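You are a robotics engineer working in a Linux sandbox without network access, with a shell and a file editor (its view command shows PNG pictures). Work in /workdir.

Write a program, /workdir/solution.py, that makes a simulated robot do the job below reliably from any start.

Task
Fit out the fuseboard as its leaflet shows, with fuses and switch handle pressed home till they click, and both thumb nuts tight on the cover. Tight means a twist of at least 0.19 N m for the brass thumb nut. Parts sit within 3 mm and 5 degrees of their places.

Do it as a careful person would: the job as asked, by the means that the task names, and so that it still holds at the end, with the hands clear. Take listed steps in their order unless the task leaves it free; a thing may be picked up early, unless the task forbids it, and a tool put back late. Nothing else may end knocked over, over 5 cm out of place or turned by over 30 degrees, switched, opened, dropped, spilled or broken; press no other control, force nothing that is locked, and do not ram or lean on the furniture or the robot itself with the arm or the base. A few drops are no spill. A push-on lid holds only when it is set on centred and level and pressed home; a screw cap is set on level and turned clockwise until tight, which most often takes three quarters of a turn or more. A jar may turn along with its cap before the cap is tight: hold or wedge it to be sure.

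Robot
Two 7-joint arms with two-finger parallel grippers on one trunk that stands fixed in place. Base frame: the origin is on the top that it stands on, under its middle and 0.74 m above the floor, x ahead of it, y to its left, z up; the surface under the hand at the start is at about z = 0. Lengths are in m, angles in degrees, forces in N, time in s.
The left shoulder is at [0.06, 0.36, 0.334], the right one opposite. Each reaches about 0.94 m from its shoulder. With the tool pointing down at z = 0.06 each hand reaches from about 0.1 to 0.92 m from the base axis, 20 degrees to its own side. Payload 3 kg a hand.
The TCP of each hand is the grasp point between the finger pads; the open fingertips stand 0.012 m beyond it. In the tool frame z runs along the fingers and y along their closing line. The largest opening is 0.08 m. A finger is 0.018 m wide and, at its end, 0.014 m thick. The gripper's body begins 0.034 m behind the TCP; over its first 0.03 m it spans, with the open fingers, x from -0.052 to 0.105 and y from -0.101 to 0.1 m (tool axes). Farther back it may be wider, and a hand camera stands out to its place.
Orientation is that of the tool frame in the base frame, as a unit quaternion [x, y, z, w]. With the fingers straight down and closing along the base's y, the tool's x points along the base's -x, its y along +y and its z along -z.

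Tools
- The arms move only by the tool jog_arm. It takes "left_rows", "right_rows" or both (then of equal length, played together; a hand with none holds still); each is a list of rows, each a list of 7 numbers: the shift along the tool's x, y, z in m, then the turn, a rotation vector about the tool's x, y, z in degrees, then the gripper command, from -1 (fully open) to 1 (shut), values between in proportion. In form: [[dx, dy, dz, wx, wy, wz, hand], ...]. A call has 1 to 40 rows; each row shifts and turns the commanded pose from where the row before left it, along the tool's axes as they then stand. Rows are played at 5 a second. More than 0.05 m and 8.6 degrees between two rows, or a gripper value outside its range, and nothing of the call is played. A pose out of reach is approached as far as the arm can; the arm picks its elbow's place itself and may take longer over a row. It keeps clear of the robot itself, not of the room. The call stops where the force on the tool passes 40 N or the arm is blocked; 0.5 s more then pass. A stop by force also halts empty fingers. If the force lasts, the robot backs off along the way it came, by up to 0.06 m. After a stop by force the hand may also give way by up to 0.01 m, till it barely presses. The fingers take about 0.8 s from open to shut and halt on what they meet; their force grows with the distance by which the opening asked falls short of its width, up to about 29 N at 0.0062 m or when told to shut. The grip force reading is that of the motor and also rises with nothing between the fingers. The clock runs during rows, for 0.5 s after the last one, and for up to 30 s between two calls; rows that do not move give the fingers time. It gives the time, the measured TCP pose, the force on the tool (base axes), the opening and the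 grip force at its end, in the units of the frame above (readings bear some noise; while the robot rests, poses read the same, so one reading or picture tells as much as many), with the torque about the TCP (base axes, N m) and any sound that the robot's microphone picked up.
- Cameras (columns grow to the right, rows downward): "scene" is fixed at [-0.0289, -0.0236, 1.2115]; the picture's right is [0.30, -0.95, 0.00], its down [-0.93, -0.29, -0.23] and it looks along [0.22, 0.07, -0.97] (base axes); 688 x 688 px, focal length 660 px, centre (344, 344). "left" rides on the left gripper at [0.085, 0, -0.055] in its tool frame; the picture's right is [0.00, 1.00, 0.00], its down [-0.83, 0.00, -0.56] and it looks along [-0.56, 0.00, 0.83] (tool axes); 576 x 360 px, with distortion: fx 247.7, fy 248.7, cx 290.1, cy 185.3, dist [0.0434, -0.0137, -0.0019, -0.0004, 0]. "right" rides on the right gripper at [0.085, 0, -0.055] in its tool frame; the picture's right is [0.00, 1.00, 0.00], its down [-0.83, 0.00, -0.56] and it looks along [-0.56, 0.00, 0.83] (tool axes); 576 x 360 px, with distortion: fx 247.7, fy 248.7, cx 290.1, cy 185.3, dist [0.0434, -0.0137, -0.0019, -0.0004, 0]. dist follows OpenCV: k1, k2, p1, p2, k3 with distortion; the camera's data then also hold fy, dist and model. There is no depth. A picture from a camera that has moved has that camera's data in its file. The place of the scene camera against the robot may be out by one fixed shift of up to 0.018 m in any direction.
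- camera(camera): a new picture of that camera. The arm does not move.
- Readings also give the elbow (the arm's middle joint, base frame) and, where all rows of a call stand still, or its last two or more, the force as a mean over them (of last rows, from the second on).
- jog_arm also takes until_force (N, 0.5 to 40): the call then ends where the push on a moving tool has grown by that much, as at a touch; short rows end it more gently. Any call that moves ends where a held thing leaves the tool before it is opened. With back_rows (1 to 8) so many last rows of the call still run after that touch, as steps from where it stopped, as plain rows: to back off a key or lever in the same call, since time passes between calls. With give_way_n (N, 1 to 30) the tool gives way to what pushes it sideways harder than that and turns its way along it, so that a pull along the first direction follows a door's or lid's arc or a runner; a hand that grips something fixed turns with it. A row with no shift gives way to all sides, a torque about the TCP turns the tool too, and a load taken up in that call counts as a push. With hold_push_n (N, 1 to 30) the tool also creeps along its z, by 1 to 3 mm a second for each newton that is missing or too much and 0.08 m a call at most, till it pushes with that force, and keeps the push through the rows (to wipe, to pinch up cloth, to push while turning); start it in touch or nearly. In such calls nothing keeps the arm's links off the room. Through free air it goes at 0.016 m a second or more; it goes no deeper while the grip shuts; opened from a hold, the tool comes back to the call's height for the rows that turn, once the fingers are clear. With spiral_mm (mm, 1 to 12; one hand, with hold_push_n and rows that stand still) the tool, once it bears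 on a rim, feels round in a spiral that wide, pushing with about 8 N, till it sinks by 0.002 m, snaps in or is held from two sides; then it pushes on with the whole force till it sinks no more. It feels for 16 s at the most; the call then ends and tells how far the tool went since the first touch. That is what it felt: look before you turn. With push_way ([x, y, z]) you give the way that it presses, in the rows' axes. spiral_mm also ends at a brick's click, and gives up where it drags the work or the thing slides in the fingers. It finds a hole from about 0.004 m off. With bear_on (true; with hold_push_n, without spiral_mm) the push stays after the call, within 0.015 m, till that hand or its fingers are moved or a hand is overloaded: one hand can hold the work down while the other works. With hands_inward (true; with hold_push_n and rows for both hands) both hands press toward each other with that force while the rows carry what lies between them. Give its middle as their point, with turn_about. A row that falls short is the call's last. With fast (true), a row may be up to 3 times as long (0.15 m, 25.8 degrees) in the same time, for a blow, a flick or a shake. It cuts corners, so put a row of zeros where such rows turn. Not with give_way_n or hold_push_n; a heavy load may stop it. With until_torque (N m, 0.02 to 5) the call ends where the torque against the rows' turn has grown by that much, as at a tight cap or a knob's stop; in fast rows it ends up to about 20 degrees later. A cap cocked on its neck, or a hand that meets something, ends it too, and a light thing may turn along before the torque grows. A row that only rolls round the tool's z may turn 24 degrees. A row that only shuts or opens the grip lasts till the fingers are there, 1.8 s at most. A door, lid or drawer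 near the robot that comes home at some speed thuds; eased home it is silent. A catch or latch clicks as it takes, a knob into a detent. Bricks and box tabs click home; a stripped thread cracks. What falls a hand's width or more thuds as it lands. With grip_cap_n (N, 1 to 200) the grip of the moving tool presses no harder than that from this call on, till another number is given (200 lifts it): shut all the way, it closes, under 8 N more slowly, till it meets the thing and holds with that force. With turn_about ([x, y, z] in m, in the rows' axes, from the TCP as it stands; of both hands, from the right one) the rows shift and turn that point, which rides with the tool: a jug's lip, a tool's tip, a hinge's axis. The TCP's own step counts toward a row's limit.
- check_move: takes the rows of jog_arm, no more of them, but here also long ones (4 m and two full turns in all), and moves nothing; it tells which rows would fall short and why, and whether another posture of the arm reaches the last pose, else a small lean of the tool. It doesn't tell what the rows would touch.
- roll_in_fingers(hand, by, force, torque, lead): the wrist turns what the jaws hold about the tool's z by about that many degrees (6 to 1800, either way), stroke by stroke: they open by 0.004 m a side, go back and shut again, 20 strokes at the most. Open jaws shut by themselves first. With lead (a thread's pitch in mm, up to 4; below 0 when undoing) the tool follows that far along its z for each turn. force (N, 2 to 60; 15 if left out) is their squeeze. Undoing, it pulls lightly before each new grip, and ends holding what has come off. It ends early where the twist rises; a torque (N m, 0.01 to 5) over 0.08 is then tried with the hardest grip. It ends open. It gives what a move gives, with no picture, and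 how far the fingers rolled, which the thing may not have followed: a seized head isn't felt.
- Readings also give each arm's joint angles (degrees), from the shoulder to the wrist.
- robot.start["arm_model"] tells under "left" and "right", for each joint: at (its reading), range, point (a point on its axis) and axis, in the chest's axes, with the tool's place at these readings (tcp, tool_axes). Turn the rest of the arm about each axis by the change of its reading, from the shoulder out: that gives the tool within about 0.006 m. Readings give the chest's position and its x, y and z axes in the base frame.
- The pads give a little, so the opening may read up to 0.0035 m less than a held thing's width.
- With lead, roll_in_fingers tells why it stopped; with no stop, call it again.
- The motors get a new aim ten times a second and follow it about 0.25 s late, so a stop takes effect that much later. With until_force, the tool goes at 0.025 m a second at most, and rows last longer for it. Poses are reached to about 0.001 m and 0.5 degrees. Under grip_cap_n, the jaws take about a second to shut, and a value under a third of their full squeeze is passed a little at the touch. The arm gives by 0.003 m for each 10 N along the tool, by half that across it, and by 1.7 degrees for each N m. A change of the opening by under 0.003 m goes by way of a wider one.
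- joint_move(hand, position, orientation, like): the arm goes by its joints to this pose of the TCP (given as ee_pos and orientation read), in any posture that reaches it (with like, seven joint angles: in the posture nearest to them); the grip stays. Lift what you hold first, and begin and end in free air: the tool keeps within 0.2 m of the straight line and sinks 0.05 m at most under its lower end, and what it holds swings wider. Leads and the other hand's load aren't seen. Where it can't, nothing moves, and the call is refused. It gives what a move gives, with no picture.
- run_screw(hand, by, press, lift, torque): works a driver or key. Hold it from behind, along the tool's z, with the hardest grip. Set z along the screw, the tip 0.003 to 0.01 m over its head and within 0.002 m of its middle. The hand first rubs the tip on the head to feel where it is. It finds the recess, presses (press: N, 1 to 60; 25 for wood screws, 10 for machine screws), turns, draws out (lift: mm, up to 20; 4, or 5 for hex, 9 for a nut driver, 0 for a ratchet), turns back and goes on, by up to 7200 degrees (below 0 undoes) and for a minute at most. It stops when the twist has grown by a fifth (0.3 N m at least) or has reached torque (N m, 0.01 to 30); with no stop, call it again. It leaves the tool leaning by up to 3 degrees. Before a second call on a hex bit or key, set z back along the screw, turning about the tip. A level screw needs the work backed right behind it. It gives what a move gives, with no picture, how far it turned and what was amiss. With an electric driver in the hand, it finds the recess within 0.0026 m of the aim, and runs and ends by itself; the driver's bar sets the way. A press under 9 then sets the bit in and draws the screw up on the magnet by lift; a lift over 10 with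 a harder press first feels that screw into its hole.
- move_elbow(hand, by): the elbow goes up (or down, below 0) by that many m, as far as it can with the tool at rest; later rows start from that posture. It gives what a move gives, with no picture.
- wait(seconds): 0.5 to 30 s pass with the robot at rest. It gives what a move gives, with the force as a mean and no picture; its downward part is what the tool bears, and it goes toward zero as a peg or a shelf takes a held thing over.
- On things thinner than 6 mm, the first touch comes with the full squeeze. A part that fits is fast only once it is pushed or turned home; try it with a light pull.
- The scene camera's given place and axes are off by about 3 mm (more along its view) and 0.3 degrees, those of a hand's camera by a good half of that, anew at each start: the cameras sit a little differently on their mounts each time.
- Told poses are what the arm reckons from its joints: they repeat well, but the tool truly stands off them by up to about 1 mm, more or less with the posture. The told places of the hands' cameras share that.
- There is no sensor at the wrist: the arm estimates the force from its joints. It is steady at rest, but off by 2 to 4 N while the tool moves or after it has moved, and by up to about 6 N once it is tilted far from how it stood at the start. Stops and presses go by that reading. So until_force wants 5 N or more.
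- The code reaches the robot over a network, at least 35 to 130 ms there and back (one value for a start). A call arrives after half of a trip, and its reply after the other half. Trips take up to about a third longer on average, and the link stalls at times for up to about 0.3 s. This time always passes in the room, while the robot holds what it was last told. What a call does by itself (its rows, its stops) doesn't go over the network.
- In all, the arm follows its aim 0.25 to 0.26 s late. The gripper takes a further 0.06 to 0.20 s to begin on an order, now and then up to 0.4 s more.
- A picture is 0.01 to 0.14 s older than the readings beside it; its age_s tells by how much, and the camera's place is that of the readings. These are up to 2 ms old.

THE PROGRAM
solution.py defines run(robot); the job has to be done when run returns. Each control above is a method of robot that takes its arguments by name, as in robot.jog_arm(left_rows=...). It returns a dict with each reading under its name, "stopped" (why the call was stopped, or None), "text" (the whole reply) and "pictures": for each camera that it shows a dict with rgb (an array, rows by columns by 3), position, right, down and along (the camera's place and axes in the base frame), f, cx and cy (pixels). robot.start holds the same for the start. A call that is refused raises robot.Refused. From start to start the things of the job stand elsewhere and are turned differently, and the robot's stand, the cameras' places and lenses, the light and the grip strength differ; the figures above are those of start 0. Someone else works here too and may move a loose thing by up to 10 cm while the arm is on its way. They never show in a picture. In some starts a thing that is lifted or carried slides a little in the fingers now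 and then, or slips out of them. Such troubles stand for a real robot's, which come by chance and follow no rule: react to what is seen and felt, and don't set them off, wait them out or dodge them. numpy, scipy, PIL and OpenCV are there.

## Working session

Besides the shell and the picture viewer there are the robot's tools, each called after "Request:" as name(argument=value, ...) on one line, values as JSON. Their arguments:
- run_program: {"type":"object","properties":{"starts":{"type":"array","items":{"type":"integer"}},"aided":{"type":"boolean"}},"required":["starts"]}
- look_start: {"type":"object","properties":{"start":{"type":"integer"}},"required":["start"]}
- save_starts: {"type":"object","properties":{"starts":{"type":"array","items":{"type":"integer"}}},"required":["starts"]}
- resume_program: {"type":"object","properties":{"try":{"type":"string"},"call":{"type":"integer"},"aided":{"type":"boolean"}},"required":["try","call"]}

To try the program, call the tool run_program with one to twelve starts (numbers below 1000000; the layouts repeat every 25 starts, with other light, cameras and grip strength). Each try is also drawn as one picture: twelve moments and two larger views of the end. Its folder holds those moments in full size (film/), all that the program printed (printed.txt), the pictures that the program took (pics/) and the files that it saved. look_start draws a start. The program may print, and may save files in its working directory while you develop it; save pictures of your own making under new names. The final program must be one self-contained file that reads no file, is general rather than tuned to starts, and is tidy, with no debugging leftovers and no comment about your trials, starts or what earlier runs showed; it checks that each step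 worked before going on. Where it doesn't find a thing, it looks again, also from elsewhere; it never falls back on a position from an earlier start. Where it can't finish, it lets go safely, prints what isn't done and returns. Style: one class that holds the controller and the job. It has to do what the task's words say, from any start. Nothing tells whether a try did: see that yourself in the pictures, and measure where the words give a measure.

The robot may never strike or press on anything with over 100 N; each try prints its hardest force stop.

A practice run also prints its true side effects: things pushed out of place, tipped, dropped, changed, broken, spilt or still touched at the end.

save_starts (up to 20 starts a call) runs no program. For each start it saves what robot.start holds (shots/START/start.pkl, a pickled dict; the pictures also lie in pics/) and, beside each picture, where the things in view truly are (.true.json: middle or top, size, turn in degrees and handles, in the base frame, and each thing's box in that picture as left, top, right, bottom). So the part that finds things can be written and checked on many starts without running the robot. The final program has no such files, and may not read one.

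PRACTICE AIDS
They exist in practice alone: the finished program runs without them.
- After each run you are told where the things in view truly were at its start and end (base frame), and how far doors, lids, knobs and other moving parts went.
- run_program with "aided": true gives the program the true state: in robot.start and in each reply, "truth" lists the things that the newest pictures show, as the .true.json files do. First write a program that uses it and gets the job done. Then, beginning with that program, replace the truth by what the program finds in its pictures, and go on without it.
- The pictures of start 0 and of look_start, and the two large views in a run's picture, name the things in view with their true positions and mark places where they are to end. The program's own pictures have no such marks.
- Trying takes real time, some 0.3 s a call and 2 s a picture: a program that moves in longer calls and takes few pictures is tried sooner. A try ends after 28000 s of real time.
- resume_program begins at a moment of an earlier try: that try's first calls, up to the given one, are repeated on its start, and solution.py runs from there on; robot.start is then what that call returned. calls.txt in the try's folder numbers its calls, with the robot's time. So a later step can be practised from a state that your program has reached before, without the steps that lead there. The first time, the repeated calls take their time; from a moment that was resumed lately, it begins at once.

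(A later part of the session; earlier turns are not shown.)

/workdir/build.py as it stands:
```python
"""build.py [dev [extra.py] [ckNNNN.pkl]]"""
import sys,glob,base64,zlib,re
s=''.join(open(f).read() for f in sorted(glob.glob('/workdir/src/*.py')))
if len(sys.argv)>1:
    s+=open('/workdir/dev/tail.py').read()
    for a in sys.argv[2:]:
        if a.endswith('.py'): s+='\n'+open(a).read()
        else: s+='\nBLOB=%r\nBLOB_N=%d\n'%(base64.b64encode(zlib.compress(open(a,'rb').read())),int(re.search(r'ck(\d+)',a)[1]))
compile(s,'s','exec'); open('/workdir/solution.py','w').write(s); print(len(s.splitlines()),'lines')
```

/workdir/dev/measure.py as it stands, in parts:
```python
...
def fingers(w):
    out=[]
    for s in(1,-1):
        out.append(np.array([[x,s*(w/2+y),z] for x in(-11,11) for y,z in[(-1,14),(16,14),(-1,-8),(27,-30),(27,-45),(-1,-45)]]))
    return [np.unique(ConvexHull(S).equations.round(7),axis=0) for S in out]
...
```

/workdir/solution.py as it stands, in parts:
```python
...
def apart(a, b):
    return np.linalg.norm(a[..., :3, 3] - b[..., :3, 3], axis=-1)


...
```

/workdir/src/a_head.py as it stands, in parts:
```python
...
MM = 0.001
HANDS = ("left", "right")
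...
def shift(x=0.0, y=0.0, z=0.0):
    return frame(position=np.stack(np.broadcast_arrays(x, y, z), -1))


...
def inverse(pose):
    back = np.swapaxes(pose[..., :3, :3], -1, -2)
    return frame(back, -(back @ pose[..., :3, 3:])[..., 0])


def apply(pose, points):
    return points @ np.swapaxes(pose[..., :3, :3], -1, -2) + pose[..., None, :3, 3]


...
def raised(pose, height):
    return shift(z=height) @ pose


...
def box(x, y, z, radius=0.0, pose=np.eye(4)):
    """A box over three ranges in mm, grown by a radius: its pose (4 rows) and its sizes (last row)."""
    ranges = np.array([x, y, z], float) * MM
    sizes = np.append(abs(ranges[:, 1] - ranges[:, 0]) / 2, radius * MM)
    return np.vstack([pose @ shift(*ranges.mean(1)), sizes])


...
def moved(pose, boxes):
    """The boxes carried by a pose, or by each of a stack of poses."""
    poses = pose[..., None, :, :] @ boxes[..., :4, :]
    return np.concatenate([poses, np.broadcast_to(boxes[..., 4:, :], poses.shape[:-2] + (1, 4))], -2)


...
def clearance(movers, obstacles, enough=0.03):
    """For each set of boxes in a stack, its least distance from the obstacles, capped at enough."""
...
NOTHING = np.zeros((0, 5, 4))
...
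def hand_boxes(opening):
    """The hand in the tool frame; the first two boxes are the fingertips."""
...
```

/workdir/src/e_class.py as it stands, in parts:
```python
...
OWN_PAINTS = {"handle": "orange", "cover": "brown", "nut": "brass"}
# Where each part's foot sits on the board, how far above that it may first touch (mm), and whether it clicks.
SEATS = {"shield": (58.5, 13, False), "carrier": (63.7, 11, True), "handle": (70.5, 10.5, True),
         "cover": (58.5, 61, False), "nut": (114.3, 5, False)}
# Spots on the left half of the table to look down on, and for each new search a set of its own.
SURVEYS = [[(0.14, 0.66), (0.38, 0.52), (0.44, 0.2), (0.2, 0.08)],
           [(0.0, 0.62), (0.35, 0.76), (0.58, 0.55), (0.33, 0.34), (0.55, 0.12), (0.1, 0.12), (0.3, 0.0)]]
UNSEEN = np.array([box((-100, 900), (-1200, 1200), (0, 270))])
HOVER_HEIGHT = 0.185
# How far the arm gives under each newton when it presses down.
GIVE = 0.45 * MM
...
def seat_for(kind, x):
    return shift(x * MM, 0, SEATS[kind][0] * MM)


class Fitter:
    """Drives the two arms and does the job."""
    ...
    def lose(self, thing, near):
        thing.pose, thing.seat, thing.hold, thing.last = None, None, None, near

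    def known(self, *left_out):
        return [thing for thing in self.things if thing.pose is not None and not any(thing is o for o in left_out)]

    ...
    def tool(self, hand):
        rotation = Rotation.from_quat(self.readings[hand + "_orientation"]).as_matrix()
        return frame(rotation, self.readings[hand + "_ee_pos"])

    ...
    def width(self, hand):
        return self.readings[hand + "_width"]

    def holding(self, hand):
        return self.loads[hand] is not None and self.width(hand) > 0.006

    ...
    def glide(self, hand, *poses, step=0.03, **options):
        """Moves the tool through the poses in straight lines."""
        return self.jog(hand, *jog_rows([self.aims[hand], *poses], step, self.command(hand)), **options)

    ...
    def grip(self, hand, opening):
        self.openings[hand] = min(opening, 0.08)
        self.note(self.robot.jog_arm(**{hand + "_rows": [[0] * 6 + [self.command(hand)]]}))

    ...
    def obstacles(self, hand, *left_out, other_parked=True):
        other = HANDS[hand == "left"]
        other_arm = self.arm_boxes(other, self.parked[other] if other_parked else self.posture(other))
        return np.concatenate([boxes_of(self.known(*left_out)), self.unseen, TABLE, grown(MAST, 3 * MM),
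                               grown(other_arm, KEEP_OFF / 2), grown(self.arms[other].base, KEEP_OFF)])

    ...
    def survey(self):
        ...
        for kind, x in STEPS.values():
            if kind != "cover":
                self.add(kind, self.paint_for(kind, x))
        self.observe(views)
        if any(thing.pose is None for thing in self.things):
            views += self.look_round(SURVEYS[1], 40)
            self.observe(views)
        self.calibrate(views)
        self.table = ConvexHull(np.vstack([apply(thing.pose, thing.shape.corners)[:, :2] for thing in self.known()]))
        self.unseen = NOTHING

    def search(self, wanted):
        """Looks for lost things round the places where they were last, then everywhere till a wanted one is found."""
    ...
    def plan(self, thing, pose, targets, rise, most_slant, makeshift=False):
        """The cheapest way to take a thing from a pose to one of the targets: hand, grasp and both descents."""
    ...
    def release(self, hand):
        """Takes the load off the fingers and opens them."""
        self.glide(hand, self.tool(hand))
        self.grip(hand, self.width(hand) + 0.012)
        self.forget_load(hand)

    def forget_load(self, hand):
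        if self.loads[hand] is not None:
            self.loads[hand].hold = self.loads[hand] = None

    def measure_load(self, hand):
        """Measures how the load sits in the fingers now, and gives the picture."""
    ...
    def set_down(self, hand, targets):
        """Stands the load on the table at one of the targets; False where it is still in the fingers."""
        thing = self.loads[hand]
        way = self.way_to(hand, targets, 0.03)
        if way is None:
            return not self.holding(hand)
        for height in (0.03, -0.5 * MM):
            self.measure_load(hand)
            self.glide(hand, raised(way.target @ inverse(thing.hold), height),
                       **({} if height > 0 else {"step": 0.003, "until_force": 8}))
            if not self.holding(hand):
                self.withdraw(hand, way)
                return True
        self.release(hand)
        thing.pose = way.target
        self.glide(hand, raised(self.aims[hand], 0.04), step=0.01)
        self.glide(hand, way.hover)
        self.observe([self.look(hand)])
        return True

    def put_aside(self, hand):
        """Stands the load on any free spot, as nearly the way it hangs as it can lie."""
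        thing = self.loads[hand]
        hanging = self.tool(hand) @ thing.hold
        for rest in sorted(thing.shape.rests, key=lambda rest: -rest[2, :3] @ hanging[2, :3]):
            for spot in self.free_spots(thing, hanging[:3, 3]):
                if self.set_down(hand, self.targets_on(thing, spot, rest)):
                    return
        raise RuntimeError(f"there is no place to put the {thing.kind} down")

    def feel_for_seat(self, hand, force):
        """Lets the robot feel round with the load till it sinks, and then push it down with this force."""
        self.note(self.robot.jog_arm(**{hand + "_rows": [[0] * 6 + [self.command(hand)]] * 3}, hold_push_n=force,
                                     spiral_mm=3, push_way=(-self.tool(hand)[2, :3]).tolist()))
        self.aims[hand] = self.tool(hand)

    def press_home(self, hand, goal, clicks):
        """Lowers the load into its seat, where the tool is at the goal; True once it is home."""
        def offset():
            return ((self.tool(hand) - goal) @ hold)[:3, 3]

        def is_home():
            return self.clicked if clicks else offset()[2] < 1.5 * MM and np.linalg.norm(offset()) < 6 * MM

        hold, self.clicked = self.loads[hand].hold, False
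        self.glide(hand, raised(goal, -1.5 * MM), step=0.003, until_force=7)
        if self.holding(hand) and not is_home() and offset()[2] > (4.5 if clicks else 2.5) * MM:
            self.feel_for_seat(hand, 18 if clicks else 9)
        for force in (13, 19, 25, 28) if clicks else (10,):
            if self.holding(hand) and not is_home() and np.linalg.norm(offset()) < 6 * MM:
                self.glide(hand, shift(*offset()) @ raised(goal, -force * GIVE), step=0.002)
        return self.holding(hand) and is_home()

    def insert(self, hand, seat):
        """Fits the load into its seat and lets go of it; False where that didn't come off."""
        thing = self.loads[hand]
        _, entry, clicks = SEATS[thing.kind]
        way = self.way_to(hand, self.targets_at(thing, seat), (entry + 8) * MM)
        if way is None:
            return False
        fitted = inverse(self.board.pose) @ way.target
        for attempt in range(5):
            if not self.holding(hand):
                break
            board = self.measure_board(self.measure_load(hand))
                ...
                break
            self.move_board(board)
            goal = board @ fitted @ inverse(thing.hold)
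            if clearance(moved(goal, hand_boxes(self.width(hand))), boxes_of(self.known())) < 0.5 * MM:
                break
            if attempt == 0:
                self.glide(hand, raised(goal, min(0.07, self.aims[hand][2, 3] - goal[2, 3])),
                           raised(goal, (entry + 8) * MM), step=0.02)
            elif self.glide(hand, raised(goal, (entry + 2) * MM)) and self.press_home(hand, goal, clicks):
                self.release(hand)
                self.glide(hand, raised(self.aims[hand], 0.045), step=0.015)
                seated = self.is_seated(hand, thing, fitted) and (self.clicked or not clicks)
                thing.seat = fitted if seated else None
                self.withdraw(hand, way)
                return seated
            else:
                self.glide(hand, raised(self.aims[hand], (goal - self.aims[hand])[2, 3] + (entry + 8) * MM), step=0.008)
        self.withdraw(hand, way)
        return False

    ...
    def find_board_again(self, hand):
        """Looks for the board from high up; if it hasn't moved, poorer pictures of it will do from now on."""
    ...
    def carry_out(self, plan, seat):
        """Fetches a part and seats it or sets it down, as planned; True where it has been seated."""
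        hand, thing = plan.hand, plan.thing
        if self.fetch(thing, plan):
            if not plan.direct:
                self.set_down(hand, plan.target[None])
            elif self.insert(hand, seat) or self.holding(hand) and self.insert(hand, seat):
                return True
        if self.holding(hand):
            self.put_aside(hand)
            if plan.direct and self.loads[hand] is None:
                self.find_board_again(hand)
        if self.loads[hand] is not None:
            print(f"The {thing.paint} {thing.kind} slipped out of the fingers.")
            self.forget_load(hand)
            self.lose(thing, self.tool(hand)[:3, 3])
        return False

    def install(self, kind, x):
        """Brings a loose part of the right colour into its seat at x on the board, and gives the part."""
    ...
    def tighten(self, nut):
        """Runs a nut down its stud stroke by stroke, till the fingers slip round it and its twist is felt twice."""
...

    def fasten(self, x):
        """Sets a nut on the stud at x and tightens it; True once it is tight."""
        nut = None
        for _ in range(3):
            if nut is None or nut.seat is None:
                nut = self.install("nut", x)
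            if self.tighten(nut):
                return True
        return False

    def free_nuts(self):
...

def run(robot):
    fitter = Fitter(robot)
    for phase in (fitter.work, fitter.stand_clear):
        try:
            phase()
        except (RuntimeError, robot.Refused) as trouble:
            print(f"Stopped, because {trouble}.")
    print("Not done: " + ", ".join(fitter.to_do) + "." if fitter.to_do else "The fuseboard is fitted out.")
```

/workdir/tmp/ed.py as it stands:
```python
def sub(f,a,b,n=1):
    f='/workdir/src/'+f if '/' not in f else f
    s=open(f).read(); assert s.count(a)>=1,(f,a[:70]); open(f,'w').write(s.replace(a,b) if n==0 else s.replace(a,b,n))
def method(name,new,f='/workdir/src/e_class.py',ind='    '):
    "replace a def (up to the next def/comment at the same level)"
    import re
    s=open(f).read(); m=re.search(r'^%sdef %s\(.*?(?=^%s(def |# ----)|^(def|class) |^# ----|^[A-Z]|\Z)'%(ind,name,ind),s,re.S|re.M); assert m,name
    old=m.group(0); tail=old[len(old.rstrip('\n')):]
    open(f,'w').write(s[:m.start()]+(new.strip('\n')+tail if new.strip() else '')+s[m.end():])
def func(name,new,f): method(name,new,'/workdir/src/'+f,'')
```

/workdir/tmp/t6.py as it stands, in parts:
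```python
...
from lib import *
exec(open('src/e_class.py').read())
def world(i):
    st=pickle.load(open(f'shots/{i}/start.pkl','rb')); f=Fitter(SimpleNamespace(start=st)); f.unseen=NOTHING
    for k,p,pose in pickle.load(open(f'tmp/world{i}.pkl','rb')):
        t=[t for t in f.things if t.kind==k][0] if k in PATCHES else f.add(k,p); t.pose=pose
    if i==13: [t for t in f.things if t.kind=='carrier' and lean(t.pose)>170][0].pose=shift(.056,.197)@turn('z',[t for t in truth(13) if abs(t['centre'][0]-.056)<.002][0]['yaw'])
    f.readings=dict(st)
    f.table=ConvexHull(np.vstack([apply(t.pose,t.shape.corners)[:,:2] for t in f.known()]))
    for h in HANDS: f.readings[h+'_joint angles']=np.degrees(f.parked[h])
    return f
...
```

View /workdir/runs/027_start38/film.png

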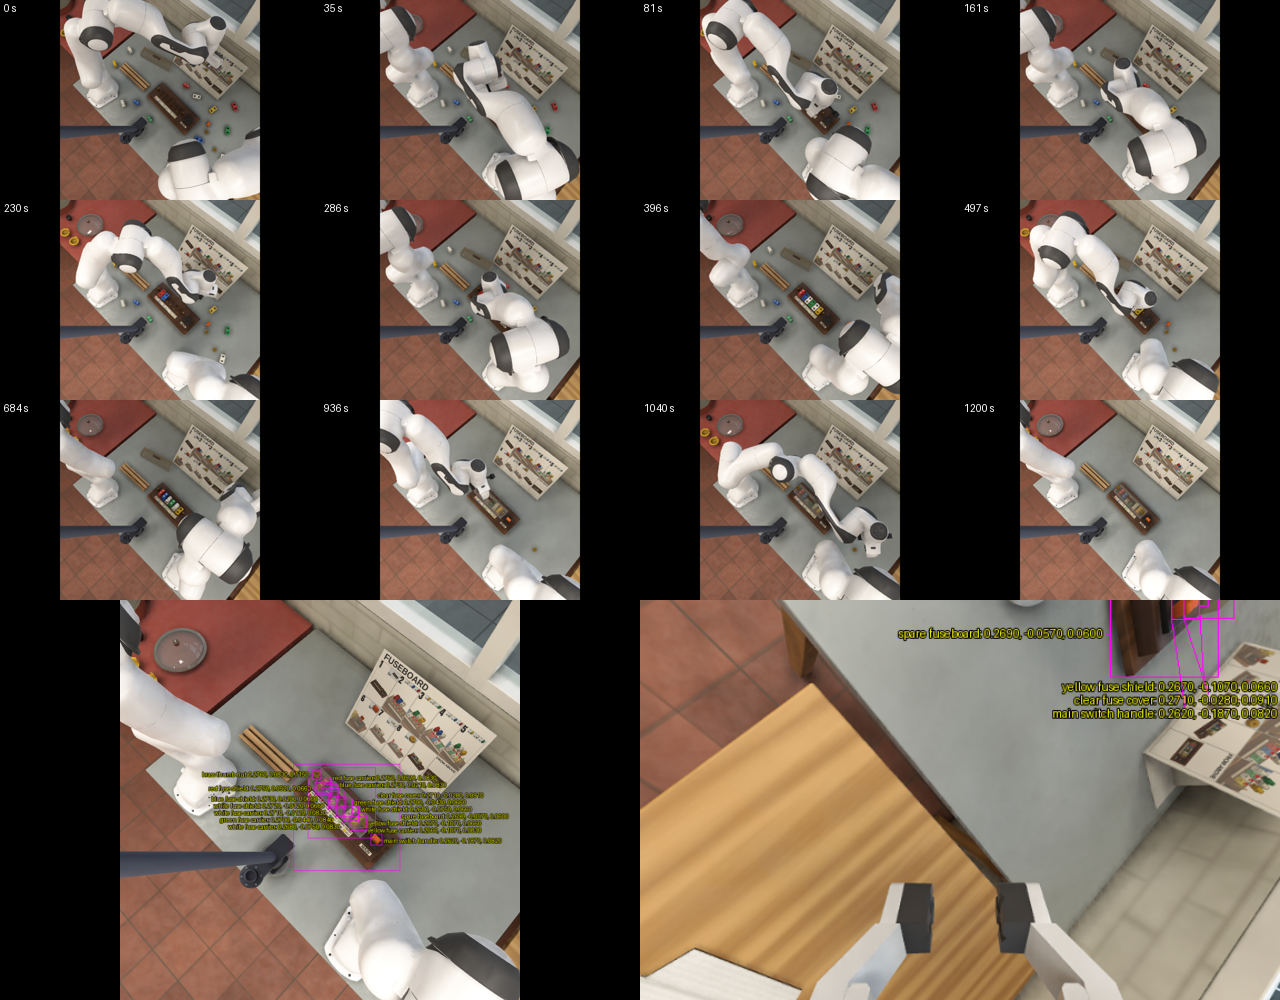

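```bash
cd /workdir && cat > tmp/e1.py <<'EOF'
import sys; sys.path.insert(0,'tmp')
from ed import *
E='e_class.py'
sub(E,'''UNSEEN = np.array([box((-100, 900), (-1200, 1200), (0, 270))])
''','''# Till the table has been surveyed, the arms keep above all that may stand on it and off the wall behind it.
UNSEEN = np.array([box((-100, 900), (-1200, 1200), (0, 270)), box((770, 1500), (-1500, 1500), (0, 1500))])
''')
sub(E,'''        self.table = ConvexHull(np.vstack([apply(thing.pose, thing.shape.corners)[:, :2] for thing in self.known()]))
        self.unseen = NOTHING
''','''        self.fence_in()

    def fence_in(self):
        """Takes the table to reach as far as the things on it, with the wall behind and other tables beside it."""
        corners = np.vstack([apply(thing.pose, thing.shape.corners)[:, :2] for thing in self.known()])
        (_, right), (far, left) = corners.min(0) / MM, corners.max(0) / MM
        self.table = ConvexHull(corners)
        self.unseen = np.array([box((max(far + 40, 760), 1500), (-1500, 1500), (0, 1500)),
                                box((550, 1500), (left + 150, 1500), (0, 280)),
                                box((550, 1500), (-1500, right - 150), (0, 280))])
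''')
sub(E,'''# Where each part's foot sits on the board, how far above that it may first touch (mm), and whether it clicks.
SEATS = {"shield": (58.5, 13, False), "carrier": (63.7, 11, True), "handle": (70.5, 10.5, True),
         "cover": (58.5, 61, False), "nut": (114.3, 5, False)}
''','''# Where each part's foot sits on the board, how far above that it may first touch, and how far above that it
# counts as seated (all in mm); a part without that last measure is seated when it clicks.
SEATS = {"shield": (58.5, 13, 1.5), "carrier": (63.7, 11, None), "handle": (70.5, 10.5, None),
         "cover": (58.5, 61, 2.0), "nut": (114.3, 5, 2.8)}
''')
method('press_home','''
    def press_home(self, hand, goal):
        """Lowers the load into its seat, where the tool is at the goal; True once it is home."""
        def offset():
            return ((self.tool(hand) - goal) @ hold)[:3, 3]

        def is_home():
            return self.clicked if clicks else offset()[2] < leeway * MM and np.linalg.norm(offset()) < 6 * MM

        hold, leeway = self.loads[hand].hold, SEATS[self.loads[hand].kind][2]
        clicks, self.clicked = leeway is None, False
        self.glide(hand, raised(goal, -1.5 * MM), step=0.003, until_force=7)
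        if self.holding(hand) and not is_home() and offset()[2] > (4.5 if clicks else leeway + 1) * MM:
            self.feel_for_seat(hand, 18 if clicks else 9)
        for force in (13, 19, 25, 28) if clicks else (10,):
            if self.holding(hand) and not is_home() and np.linalg.norm(offset()) < 6 * MM:
                self.glide(hand, shift(*offset()) @ raised(goal, -force * GIVE), step=0.002)
        return self.holding(hand) and is_home()
''')
sub(E,"_, entry, clicks = SEATS[thing.kind]","_, entry, leeway = SEATS[thing.kind]")
sub(E,"self.press_home(hand, goal, clicks):","self.press_home(hand, goal):")
sub(E,"(self.clicked or not clicks)","(self.clicked or leeway is not None)")
sub(E,'''            self.measure_load(hand)
            self.glide(hand, raised(way.target @ inverse(thing.hold), height),
                       **({} if height > 0 else {"step": 0.003, "until_force": 8}))
''','''            self.measure_load(hand)
            place = way.target @ inverse(thing.hold)
            if clearance(moved(place, hand_boxes(self.width(hand) + 0.012)), self.obstacles(hand)) < 1 * MM:
                place = raised(way.pose, -apply(way.pose @ thing.hold, thing.shape.corners)[:, 2].min())
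            self.glide(hand, raised(place, height), **({} if height > 0 else {"step": 0.003, "until_force": 8}))
''')
sub('/workdir/tmp/t6.py',"    f.table=ConvexHull(np.vstack([apply(t.pose,t.shape.corners)[:,:2] for t in f.known()]))\n","    f.fence_in()\n")
EOF
python tmp/e1.py && grep -n "press_home" runs/027_start*/log.txt | wc -l; for r in runs/027_start* runs/023_start*; do grep -A12 "> install nut" $r/log.txt >/dev/null; done; python - <<'EOF'
import re,glob
for r in sorted(glob.glob('/workdir/runs/027_start*')):
    L=open(r+'/log.txt').read().split('\n'); kind=None
    for i,l in enumerate(L):
        m=re.search(r'> install (\w+)',l)
        if m: kind=m[1]
        if '> press_home' in l and kind in('nut',):
            j=i
            while '< press_home' not in L[j]: j+=1
            print(r[-2:],kind); print('\n'.join(x.strip()[:170] for x in L[i:j+1]))
EOF
```

```text
168
27 nut
> press_home right (335.4 -61.7 132.8 y-105.4 l170.2) False
#545 t817 jog_a r 3 uf7 (335.6 -61.8 136.3 y-105.7 l170.3) F [-0.9, 2.1, -0.1] Tz -0.02 w23.8 g41 STOP stopped in row 3 (right hand): the force on the tool changed by as 
> feel_for_seat right 9
#546 t822 jog_a r 3  (335.5 -61.0 132.7 y-105.5 l170.3) F [0.0, -0.1, 1.3] Tz 0.05 w23.8 g41 STOP stopped in row 3 (right hand): it sank and bears again, or is held from 
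< feel_for_seat None
< press_home True
27 nut
> press_home left (334.3 -279.5 132.6 y44.5 l179.9) False
#606 t958 jog_a l 3 uf7 (334.1 -280.0 132.3 y44.5 l179.9) F [-1.9, -2.0, 0.4] Tz 0.1 w24.0 g41 STOP stopped in row 3 (left hand): the force on the tool changed by as much
< press_home True
29 nut
> press_home right (283.8 125.6 130.8 y-43.4 l179.8) False
#468 t676 jog_a r 3 uf7 (284.1 125.1 131.6 y-43.4 l179.7) F [-0.1, 0.6, 0.5] Tz 0.11 w23.6 g30 STOP stopped in row 3 (right hand): the force on the tool changed by as muc
< press_home True
29 nut
> press_home left (287.5 -96.0 130.8 y31.5 l169.9) False
#532 t822 jog_a l 3 uf7 (288.3 -95.6 132.6 y31.3 l169.9) F [1.0, 1.3, 1.4] Tz -0.17 w24.0 g30 STOP stopped in row 3 (left hand): the force on the tool changed by as much 
#533 t824 jog_a l 3  (288.3 -95.7 132.6 y31.9 l170.0) F [0.6, 5.0, 10.6] Tz -0.13 w24.0 g29
< press_home False
29 nut
> press_home left (284.9 -96.2 130.9 y31.1 l169.8) False
#537 t827 jog_a l 3 uf7 (284.8 -96.3 135.9 y31.4 l170.0) F [1.7, 2.0, -0.8] Tz -0.03 w24.0 g30 STOP stopped in row 3 (left hand): the force on the tool changed by as much
> feel_for_seat left 9
#538 t832 jog_a l 3  (284.9 -95.3 132.8 y31.4 l170.0) F [0.6, -0.7, 0.8] Tz -0.08 w24.0 g29 STOP stopped in row 3 (left hand): it sank and bears again, or is held from tw
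< feel_for_seat None
#539 t833 jog_a l 3  (285.3 -95.8 132.6 y30.8 l169.7) F [-1.9, 2.1, 10.7] Tz -0.03 w24.0 g30
< press_home False
29 nut
> press_home left (284.6 -96.0 131.0 y30.9 l169.9) False
#543 t837 jog_a l 3 uf7 (284.7 -95.9 132.5 y30.8 l169.6) F [-0.1, -0.1, 2.1] Tz -0.12 w24.0 g30 STOP stopped in row 3 (left hand): the force on the tool changed by as muc
< press_home True
33 nut
> press_home right (324.8 286.9 132.2 y-117.2 l170.1) False
#482 t715 jog_a r 3 uf7 (324.6 287.2 132.8 y-117.1 l170.0) F [-0.8, 1.0, -2.1] Tz 0.41 w23.8 g24 STOP stopped in row 3 (right hand): the force on the tool changed by as m
< press_home True
33 nut
> press_home right (335.8 69.5 129.9 y-42.1 l179.7) False
#542 t847 jog_a r 3 uf7 (336.1 69.2 131.6 y-41.9 l179.7) F [1.3, 0.6, -1.3] Tz 0.17 w23.8 g24 STOP stopped in row 3 (right hand): the force on the tool changed by as much
#543 t848 jog_a r 3  (336.1 69.2 131.6 y-41.9 l179.8) F [-1.0, -2.9, 7.9] Tz 0.15 w23.8 g23
< press_home False
33 nut
> press_home right (335.1 68.6 131.6 y-42.3 l179.7) False
#547 t851 jog_a r 3 uf7 (334.7 68.6 132.5 y-41.9 l179.7) F [0.7, 0.2, -0.7] Tz 0.24 w23.8 g24 STOP stopped in row 3 (right hand): the force on the tool changed by as much
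< press_home True
38 nut
> press_home left (276.2 80.1 131.9 y57.0 l179.7) False
#565 t891 jog_a l 3 uf7 (276.2 80.5 132.5 y57.1 l179.7) F [-0.3, -1.2, 2.7] Tz 0.08 w23.8 g23 STOP stopped in row 3 (left hand): the force on the tool changed by as much 
< press_home True
38 nut
> press_home left (265.2 -137.9 131.1 y11.9 l160.0) False
#639 t1080 jog_a l 3 uf7 (266.3 -137.7 132.8 y12.0 l159.9) F [-0.1, -2.9, 3.3] Tz -0.17 w23.8 g24 STOP stopped in row 3 (left hand): the force on the tool changed by as m
#640 t1081 jog_a l 3  (266.3 -137.7 132.8 y12.0 l160.1) F [0.6, 0.0, 12.5] Tz -0.21 w23.8 g24
< press_home False
38 nut
> press_home left (266.7 -137.3 134.1 y12.1 l159.9) False
#644 t1084 jog_a l 3 uf7 (264.9 -137.7 134.1 y12.2 l159.7) F [-0.1, -3.2, 4.1] Tz -0.14 w23.8 g24 STOP stopped in row 3 (left hand): the force on the tool changed by as m
< press_home True
42 nut
> press_home left (339.5 250.1 131.5 y157.4 l170.2) False
#681 t1062 jog_a l 3 uf7 (339.3 250.0 132.3 y157.1 l170.1) F [-1.9, -1.4, -0.3] Tz 0.03 w23.5 g41 STOP stopped in row 3 (left hand): the force on the tool changed by as m
< press_home True
42 nut
> press_home left (311.1 31.1 131.0 y37.7 l179.7) False
#768 t1268 jog_a l 3 uf7 (311.8 31.4 132.0 y37.4 l179.8) F [-0.2, -1.9, 0.5] Tz 0.19 w23.5 g41 STOP stopped in row 3 (left hand): the force on the tool changed by as much
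< press_home True
```

```bash
cd /workdir && export OMP_NUM_THREADS=1 OPENBLAS_NUM_THREADS=1 && python - <<'EOF'
import sys; sys.path.insert(0,'tmp')
from ed import *
E='e_class.py'
sub(E,'"cover": (58.5, 61, 2.0), "nut": (114.3, 5, 2.8)}','"cover": (58.5, 61, 1.5), "nut": (114.3, 5, 2.4)}')
sub(E,"(4.5 if clicks else leeway + 1) * MM","(4.5 if clicks else 2.5) * MM")
import re,glob
for r in sorted(glob.glob('/workdir/runs/027_start*')+glob.glob('/workdir/runs/023_start*')):
    L=open(r+'/log.txt').read().split('\n'); kind=None; out={}
    for i,l in enumerate(L):
        m=re.search(r'> install (\w+)',l)
        if m: kind=m[1]
        if '> press_home' in l:
            j=i
            while '< press_home' not in L[j]: j+=1
            z0=float(re.search(r'\(\S+ \S+ (\S+) y',l)[1])
            zs=[float(re.search(r'\(\S+ \S+ (\S+) y',x)[1])-z0 for x in L[i+1:j] if re.search(r'#\d+ t\d+ jog',x)]
            out.setdefault(kind,[]).append('/'.join('%.1f'%z for z in zs)+'F'*('False' in L[j]))
    print(r[-11:],' | '.join(k+' '+' '.join(v) for k,v in out.items() if k in('shield','cover')))
EOF
(time python tmp/t6.py 13 1 4 20 21 12) 2>&1 | cut -c1-420
```

```text
/023_start0 shield 1.4 0.3 0.6 0.1 1.1 0.6 | cover 9.2/-1.1
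023_start20 shield 0.1 0.4 1.3 -0.3 0.6 0.2 | cover 12.3/-2.1
/023_start5 shield 0.8 0.4 1.0 0.3 0.7 0.8 | cover 13.6/-0.7/-0.7F 13.3/-0.8
/023_start9 shield 1.3 0.6 0.6 -0.2 0.9 -0.4 | cover 12.7/-1.5
027_start27 shield 0.6 0.7 -0.4 0.8 -0.7 -0.6 | cover -1.1
027_start29 shield 0.5 0.7 1.0 0.6 0.7 1.0 | cover -0.4
027_start33 shield 0.5 0.7 0.8 0.2 0.9 0.9 | cover -0.8
027_start38 shield 0.9 0.8 0.7 -0.7 0.8 0.6 | cover -0.1
027_start42 shield 0.2 0.6 0.9 1.3 1.2 0.8 | cover 0.3
13 r0 [b sh (0.23,-0.32) l0: r48>48 w27 skew24!8 to (0.55,-0.38) l0] r0 r28 r10 l0 l0 l0 r0 l10 l20 [w ca (0.06,0.20) l0: r0>0 w18 to (0.43,-0.02) l0] l0 [y ca (0.21,0.45) l0: l40>40 w18!4 to (0.58,0.30) l0] l0 l0 r0 l10 l0 48s/18
 1 r10 [b sh (0.14,-0.02) l0: l0>0 w27 to (0.40,-0.30) l0] l0 r0 l0 [w sh (0.50,-0.09) l0: l0>0 w27 to (0.43,-0.35) l0] l0 l0 r0 r0 r0 l0 r0 [y ca (0.16,0.26) l97: r0>0 w41!4 to (0.42,0.37) l97] [y ca (0.42,0.37) l97: r33>64 w41!7 to (0.50,0.35) l0] l0 l0 l0 l10 l0 34s/9
 4 l10 l0 l0 l20!4 [w sh (0.06,-0.20) l0: l0>0 w27 to (0.43,-0.27) l0] l0 r10 l0 r0 r0 [g ca (0.10,0.48) l97: l48>48 w28!8 to (0.41,0.43) l97] [g ca (0.41,0.43) l97: l52>45 w41!6 to (0.47,0.45) l0] l0 l10 r0 r10 l0 l10 l0 30s/8
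20 r10!4 [b sh (0.10,-0.04) l0: l40>40 w27!5 to (0.10,-0.12) l0] l0 l0 l10 [w sh (0.21,-0.30) l0: l10>10 w52 skew24!5 to (0.42,-0.28) l0] l0 l0 r0 r0 r0 r20 [w ca (0.10,0.08) l0: r10>10 w18 to (0.40,0.25) l0] r0 l0 r10 l10 l10 l10 44s/15
21 l20!4 r0 l10 l10 r0 r0 r0 r0 r0 l10 [w ca (0.15,0.51) l0: l48>48 w18!5 to (0.40,-0.05) l0] r0 [y ca (0.23,0.37) l97: r20>20 w44!5 to (0.41,-0.03) l97] [y ca (0.41,-0.03) l97: l52>45 w41!7 to (0.47,-0.15) l0] l0 l0 l10 l10 r10 44s/15
12 l10 l0 l20 r0 l10!4 r0 l10 [b ca (0.22,0.30) l0: r20>20 w18 to (0.55,0.33) l0] l0 r0 r0 r0 l10 r10 r0 r0 r0 16s/2

real	3m36.825s
user	3m15.536s
sys	0m20.682s
```

```bash
cd /workdir && export OMP_NUM_THREADS=1 OPENBLAS_NUM_THREADS=1 && cat > tmp/e2.py <<'EOF'
import sys; sys.path.insert(0,'tmp')
from ed import *
E='e_class.py'
sub(E,'''# Where each part's foot sits on the board, how far above that it may first touch, and how far above that it
# counts as seated (all in mm); a part without that last measure is seated when it clicks.
SEATS = {"shield": (58.5, 13, 1.5), "carrier": (63.7, 11, None), "handle": (70.5, 10.5, None),
         "cover": (58.5, 61, 1.5), "nut": (114.3, 5, 2.4)}
''','''# Where each part's foot sits on the board, how far above that it may first touch (mm), and whether it clicks.
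SEATS = {"shield": (58.5, 13, False), "carrier": (63.7, 11, True), "handle": (70.5, 10.5, True),
         "cover": (58.5, 61, False), "nut": (114.3, 5, False)}
''')
method('press_home','''
    def press_home(self, hand, goal, clicks):
        """Lowers the load into its seat, where the tool is at the goal; True once it is home."""
        def offset():
            return ((self.tool(hand) - goal) @ hold)[:3, 3]

        def is_home():
            return self.clicked if clicks else offset()[2] < 2.4 * MM and np.linalg.norm(offset()) < 6 * MM

        hold, self.clicked = self.loads[hand].hold, False
        self.glide(hand, raised(goal, -1.5 * MM), step=0.003, until_force=7)
        if self.holding(hand) and not is_home() and (offset()[2] > 4.5 * MM or not clicks):
            self.feel_for_seat(hand, 18 if clicks else 9)
        for force in (13, 19, 25, 28) if clicks else (10,):
            if self.holding(hand) and not is_home() and np.linalg.norm(offset()) < 6 * MM:
                self.glide(hand, shift(*offset()) @ raised(goal, -force * GIVE), step=0.002)
        return self.holding(hand) and is_home()
''')
sub(E,"_, entry, leeway = SEATS[thing.kind]","_, entry, clicks = SEATS[thing.kind]")
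sub(E,"self.press_home(hand, goal):","self.press_home(hand, goal, clicks):")
sub(E,"(self.clicked or leeway is not None)","(self.clicked or not clicks)")
method('fasten','''
    def fasten(self, x):
        """Sets a nut on the stud at x and tightens it; True once it is tight."""
        for _ in range(3):
            on_stud = [thing for thing in self.things
                       if thing.seat is not None and apart(thing.seat, seat_for("nut", x)) < 1 * MM]
            if self.tighten(on_stud[0] if on_stud else self.install("nut", x)):
                return True
        return False
''')
sub(E,'''        """Stands the load on any free spot, as nearly the way it hangs as it can lie."""
''','''        """Stands the load on any free spot, as nearly the way it hangs as it can lie; else on what is under it."""
''')
sub(E,'''        raise RuntimeError(f"there is no place to put the {thing.kind} down")
''','''        above = self.aims[hand]
        self.glide(hand, raised(above, -above[2, 3]), step=0.01, until_force=7)
        self.release(hand)
        self.lose(thing, self.tool(hand)[:3, 3])
        self.glide(hand, above, step=0.015)
''')
s=open('src/e_class.py').read()
s=s[:s.index('def run(robot):')]+'''def run(robot):
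    fitter = Fitter(robot)
    for _ in range(2):
        for phase in (fitter.work, fitter.stand_clear):
            try:
                phase()
            except Exception as trouble:
                print(f"Held up: {trouble}")
        if not fitter.to_do:
            print("The fuseboard is fitted out.")
            return
    print("Not done: " + ", ".join(fitter.to_do) + ".")
'''
open('src/e_class.py','w').write(s)
EOF
python tmp/e2.py && python build.py && awk 'length>120{print FILENAME": "FNR": "$0}' src/*.py; python -m pyflakes solution.py 2>&1 | head
```

```text
1795 lines
src/d_find.py: 25:             found += [middle + side * np.sqrt(spreads[1]) * ways[:, 1] for side in ((0, 1, -1) if area > 3000 else (0,))]
src/d_find.py: 102:         free = [thing for thing in wanted if thing.pose is None and (thing.kind, thing.paint) == (sort.kind, sort.paint)]
src/e_class.py: 415:                     return SimpleNamespace(pose=pose, low=low, hover=hover, posture=upper[-1], lowest=lower[0], cost=cost)
src/e_class.py: 508:         """A move to one of the spots that turns a thing more nearly upright; if upright, it can be seated from there."""
src/e_class.py: 532:         """One of the things and a plan for it: straight to the seat if there is a good one, else by way of the table."""
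python3.13: No module named pyflakes
```

```bash
cd /workdir && export OMP_NUM_THREADS=1 OPENBLAS_NUM_THREADS=1 && cat > tmp/e3.py <<'EOF'
import sys; sys.path.insert(0,'tmp')
from ed import *
E='e_class.py'; D='d_find.py'
sub(E,"(offset()[2] > 4.5 * MM or not clicks):","offset()[2] > (4.5 if clicks else 2.4) * MM:")
sub(E,'''        if self.holding(hand):
            self.put_aside(hand)
            if plan.direct and self.loads[hand] is None:
                self.find_board_again(hand)
        if self.loads[hand] is not None:
            print(f"The {thing.paint} {thing.kind} slipped out of the fingers.")
            self.forget_load(hand)
            self.lose(thing, self.tool(hand)[:3, 3])
        return False
''','''        would_not_fit = plan.direct and self.holding(hand)
        self.empty(hand)
        if would_not_fit:
            self.find_board_again(hand)
        return False
''')
sub(E,'''    def feel_for_seat(self''','''    def empty(self, hand):
        """Puts down what a hand still holds, and notes as lost what has slipped out of it."""
        thing = self.loads[hand]
        if self.holding(hand):
            self.put_aside(hand)
        if self.loads[hand] is not None:
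            print(f"The {thing.paint} {thing.kind} slipped out of the fingers.")
            self.forget_load(hand)
            self.lose(thing, self.tool(hand)[:3, 3])

    def feel_for_seat(self''')
sub(E,'''            if self.holding(hand):
                self.put_aside(hand)
        for hand in HANDS * 2:''','''            self.empty(hand)
            self.grip(hand, self.width(hand) + 0.012)
        for hand in HANDS * 2:''')
sub(D,'''            found += [middle + side * np.sqrt(spreads[1]) * ways[:, 1] for side in ((0, 1, -1) if area > 3000 else (0,))]
''','''            aside = np.sqrt(spreads[1]) * ways[:, 1]
            found += [middle, middle + aside, middle - aside] if area > 3000 else [middle]
''')
sub(D,'''        free = [thing for thing in wanted if thing.pose is None and (thing.kind, thing.paint) == (sort.kind, sort.paint)]
''','''        free = [thing for thing in wanted
                if thing.pose is None and (thing.kind, thing.paint) == (sort.kind, sort.paint)]
''')
sub(E,'''                    return SimpleNamespace(pose=pose, low=low, hover=hover, posture=upper[-1], lowest=lower[0], cost=cost)
''','''                    return SimpleNamespace(pose=pose, low=low, hover=hover, cost=cost, posture=upper[-1],
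                                           lowest=lower[0])
''')
sub(E,"A move to one of the spots that turns a thing more nearly upright; if upright, it can be seated from there.","A move to one of the spots that turns a thing upright, ready to be seated, or at least more nearly so.")
sub(E,"One of the things and a plan for it: straight to the seat if there is a good one, else by way of the table.","A plan for one of the things: straight to the seat if there is a good one, else by way of the table.")
EOF
python tmp/e3.py && awk 'length>120{print FILENAME": "FNR": "$0}' src/*.py; python build.py dev
```

```text
1926 lines
```

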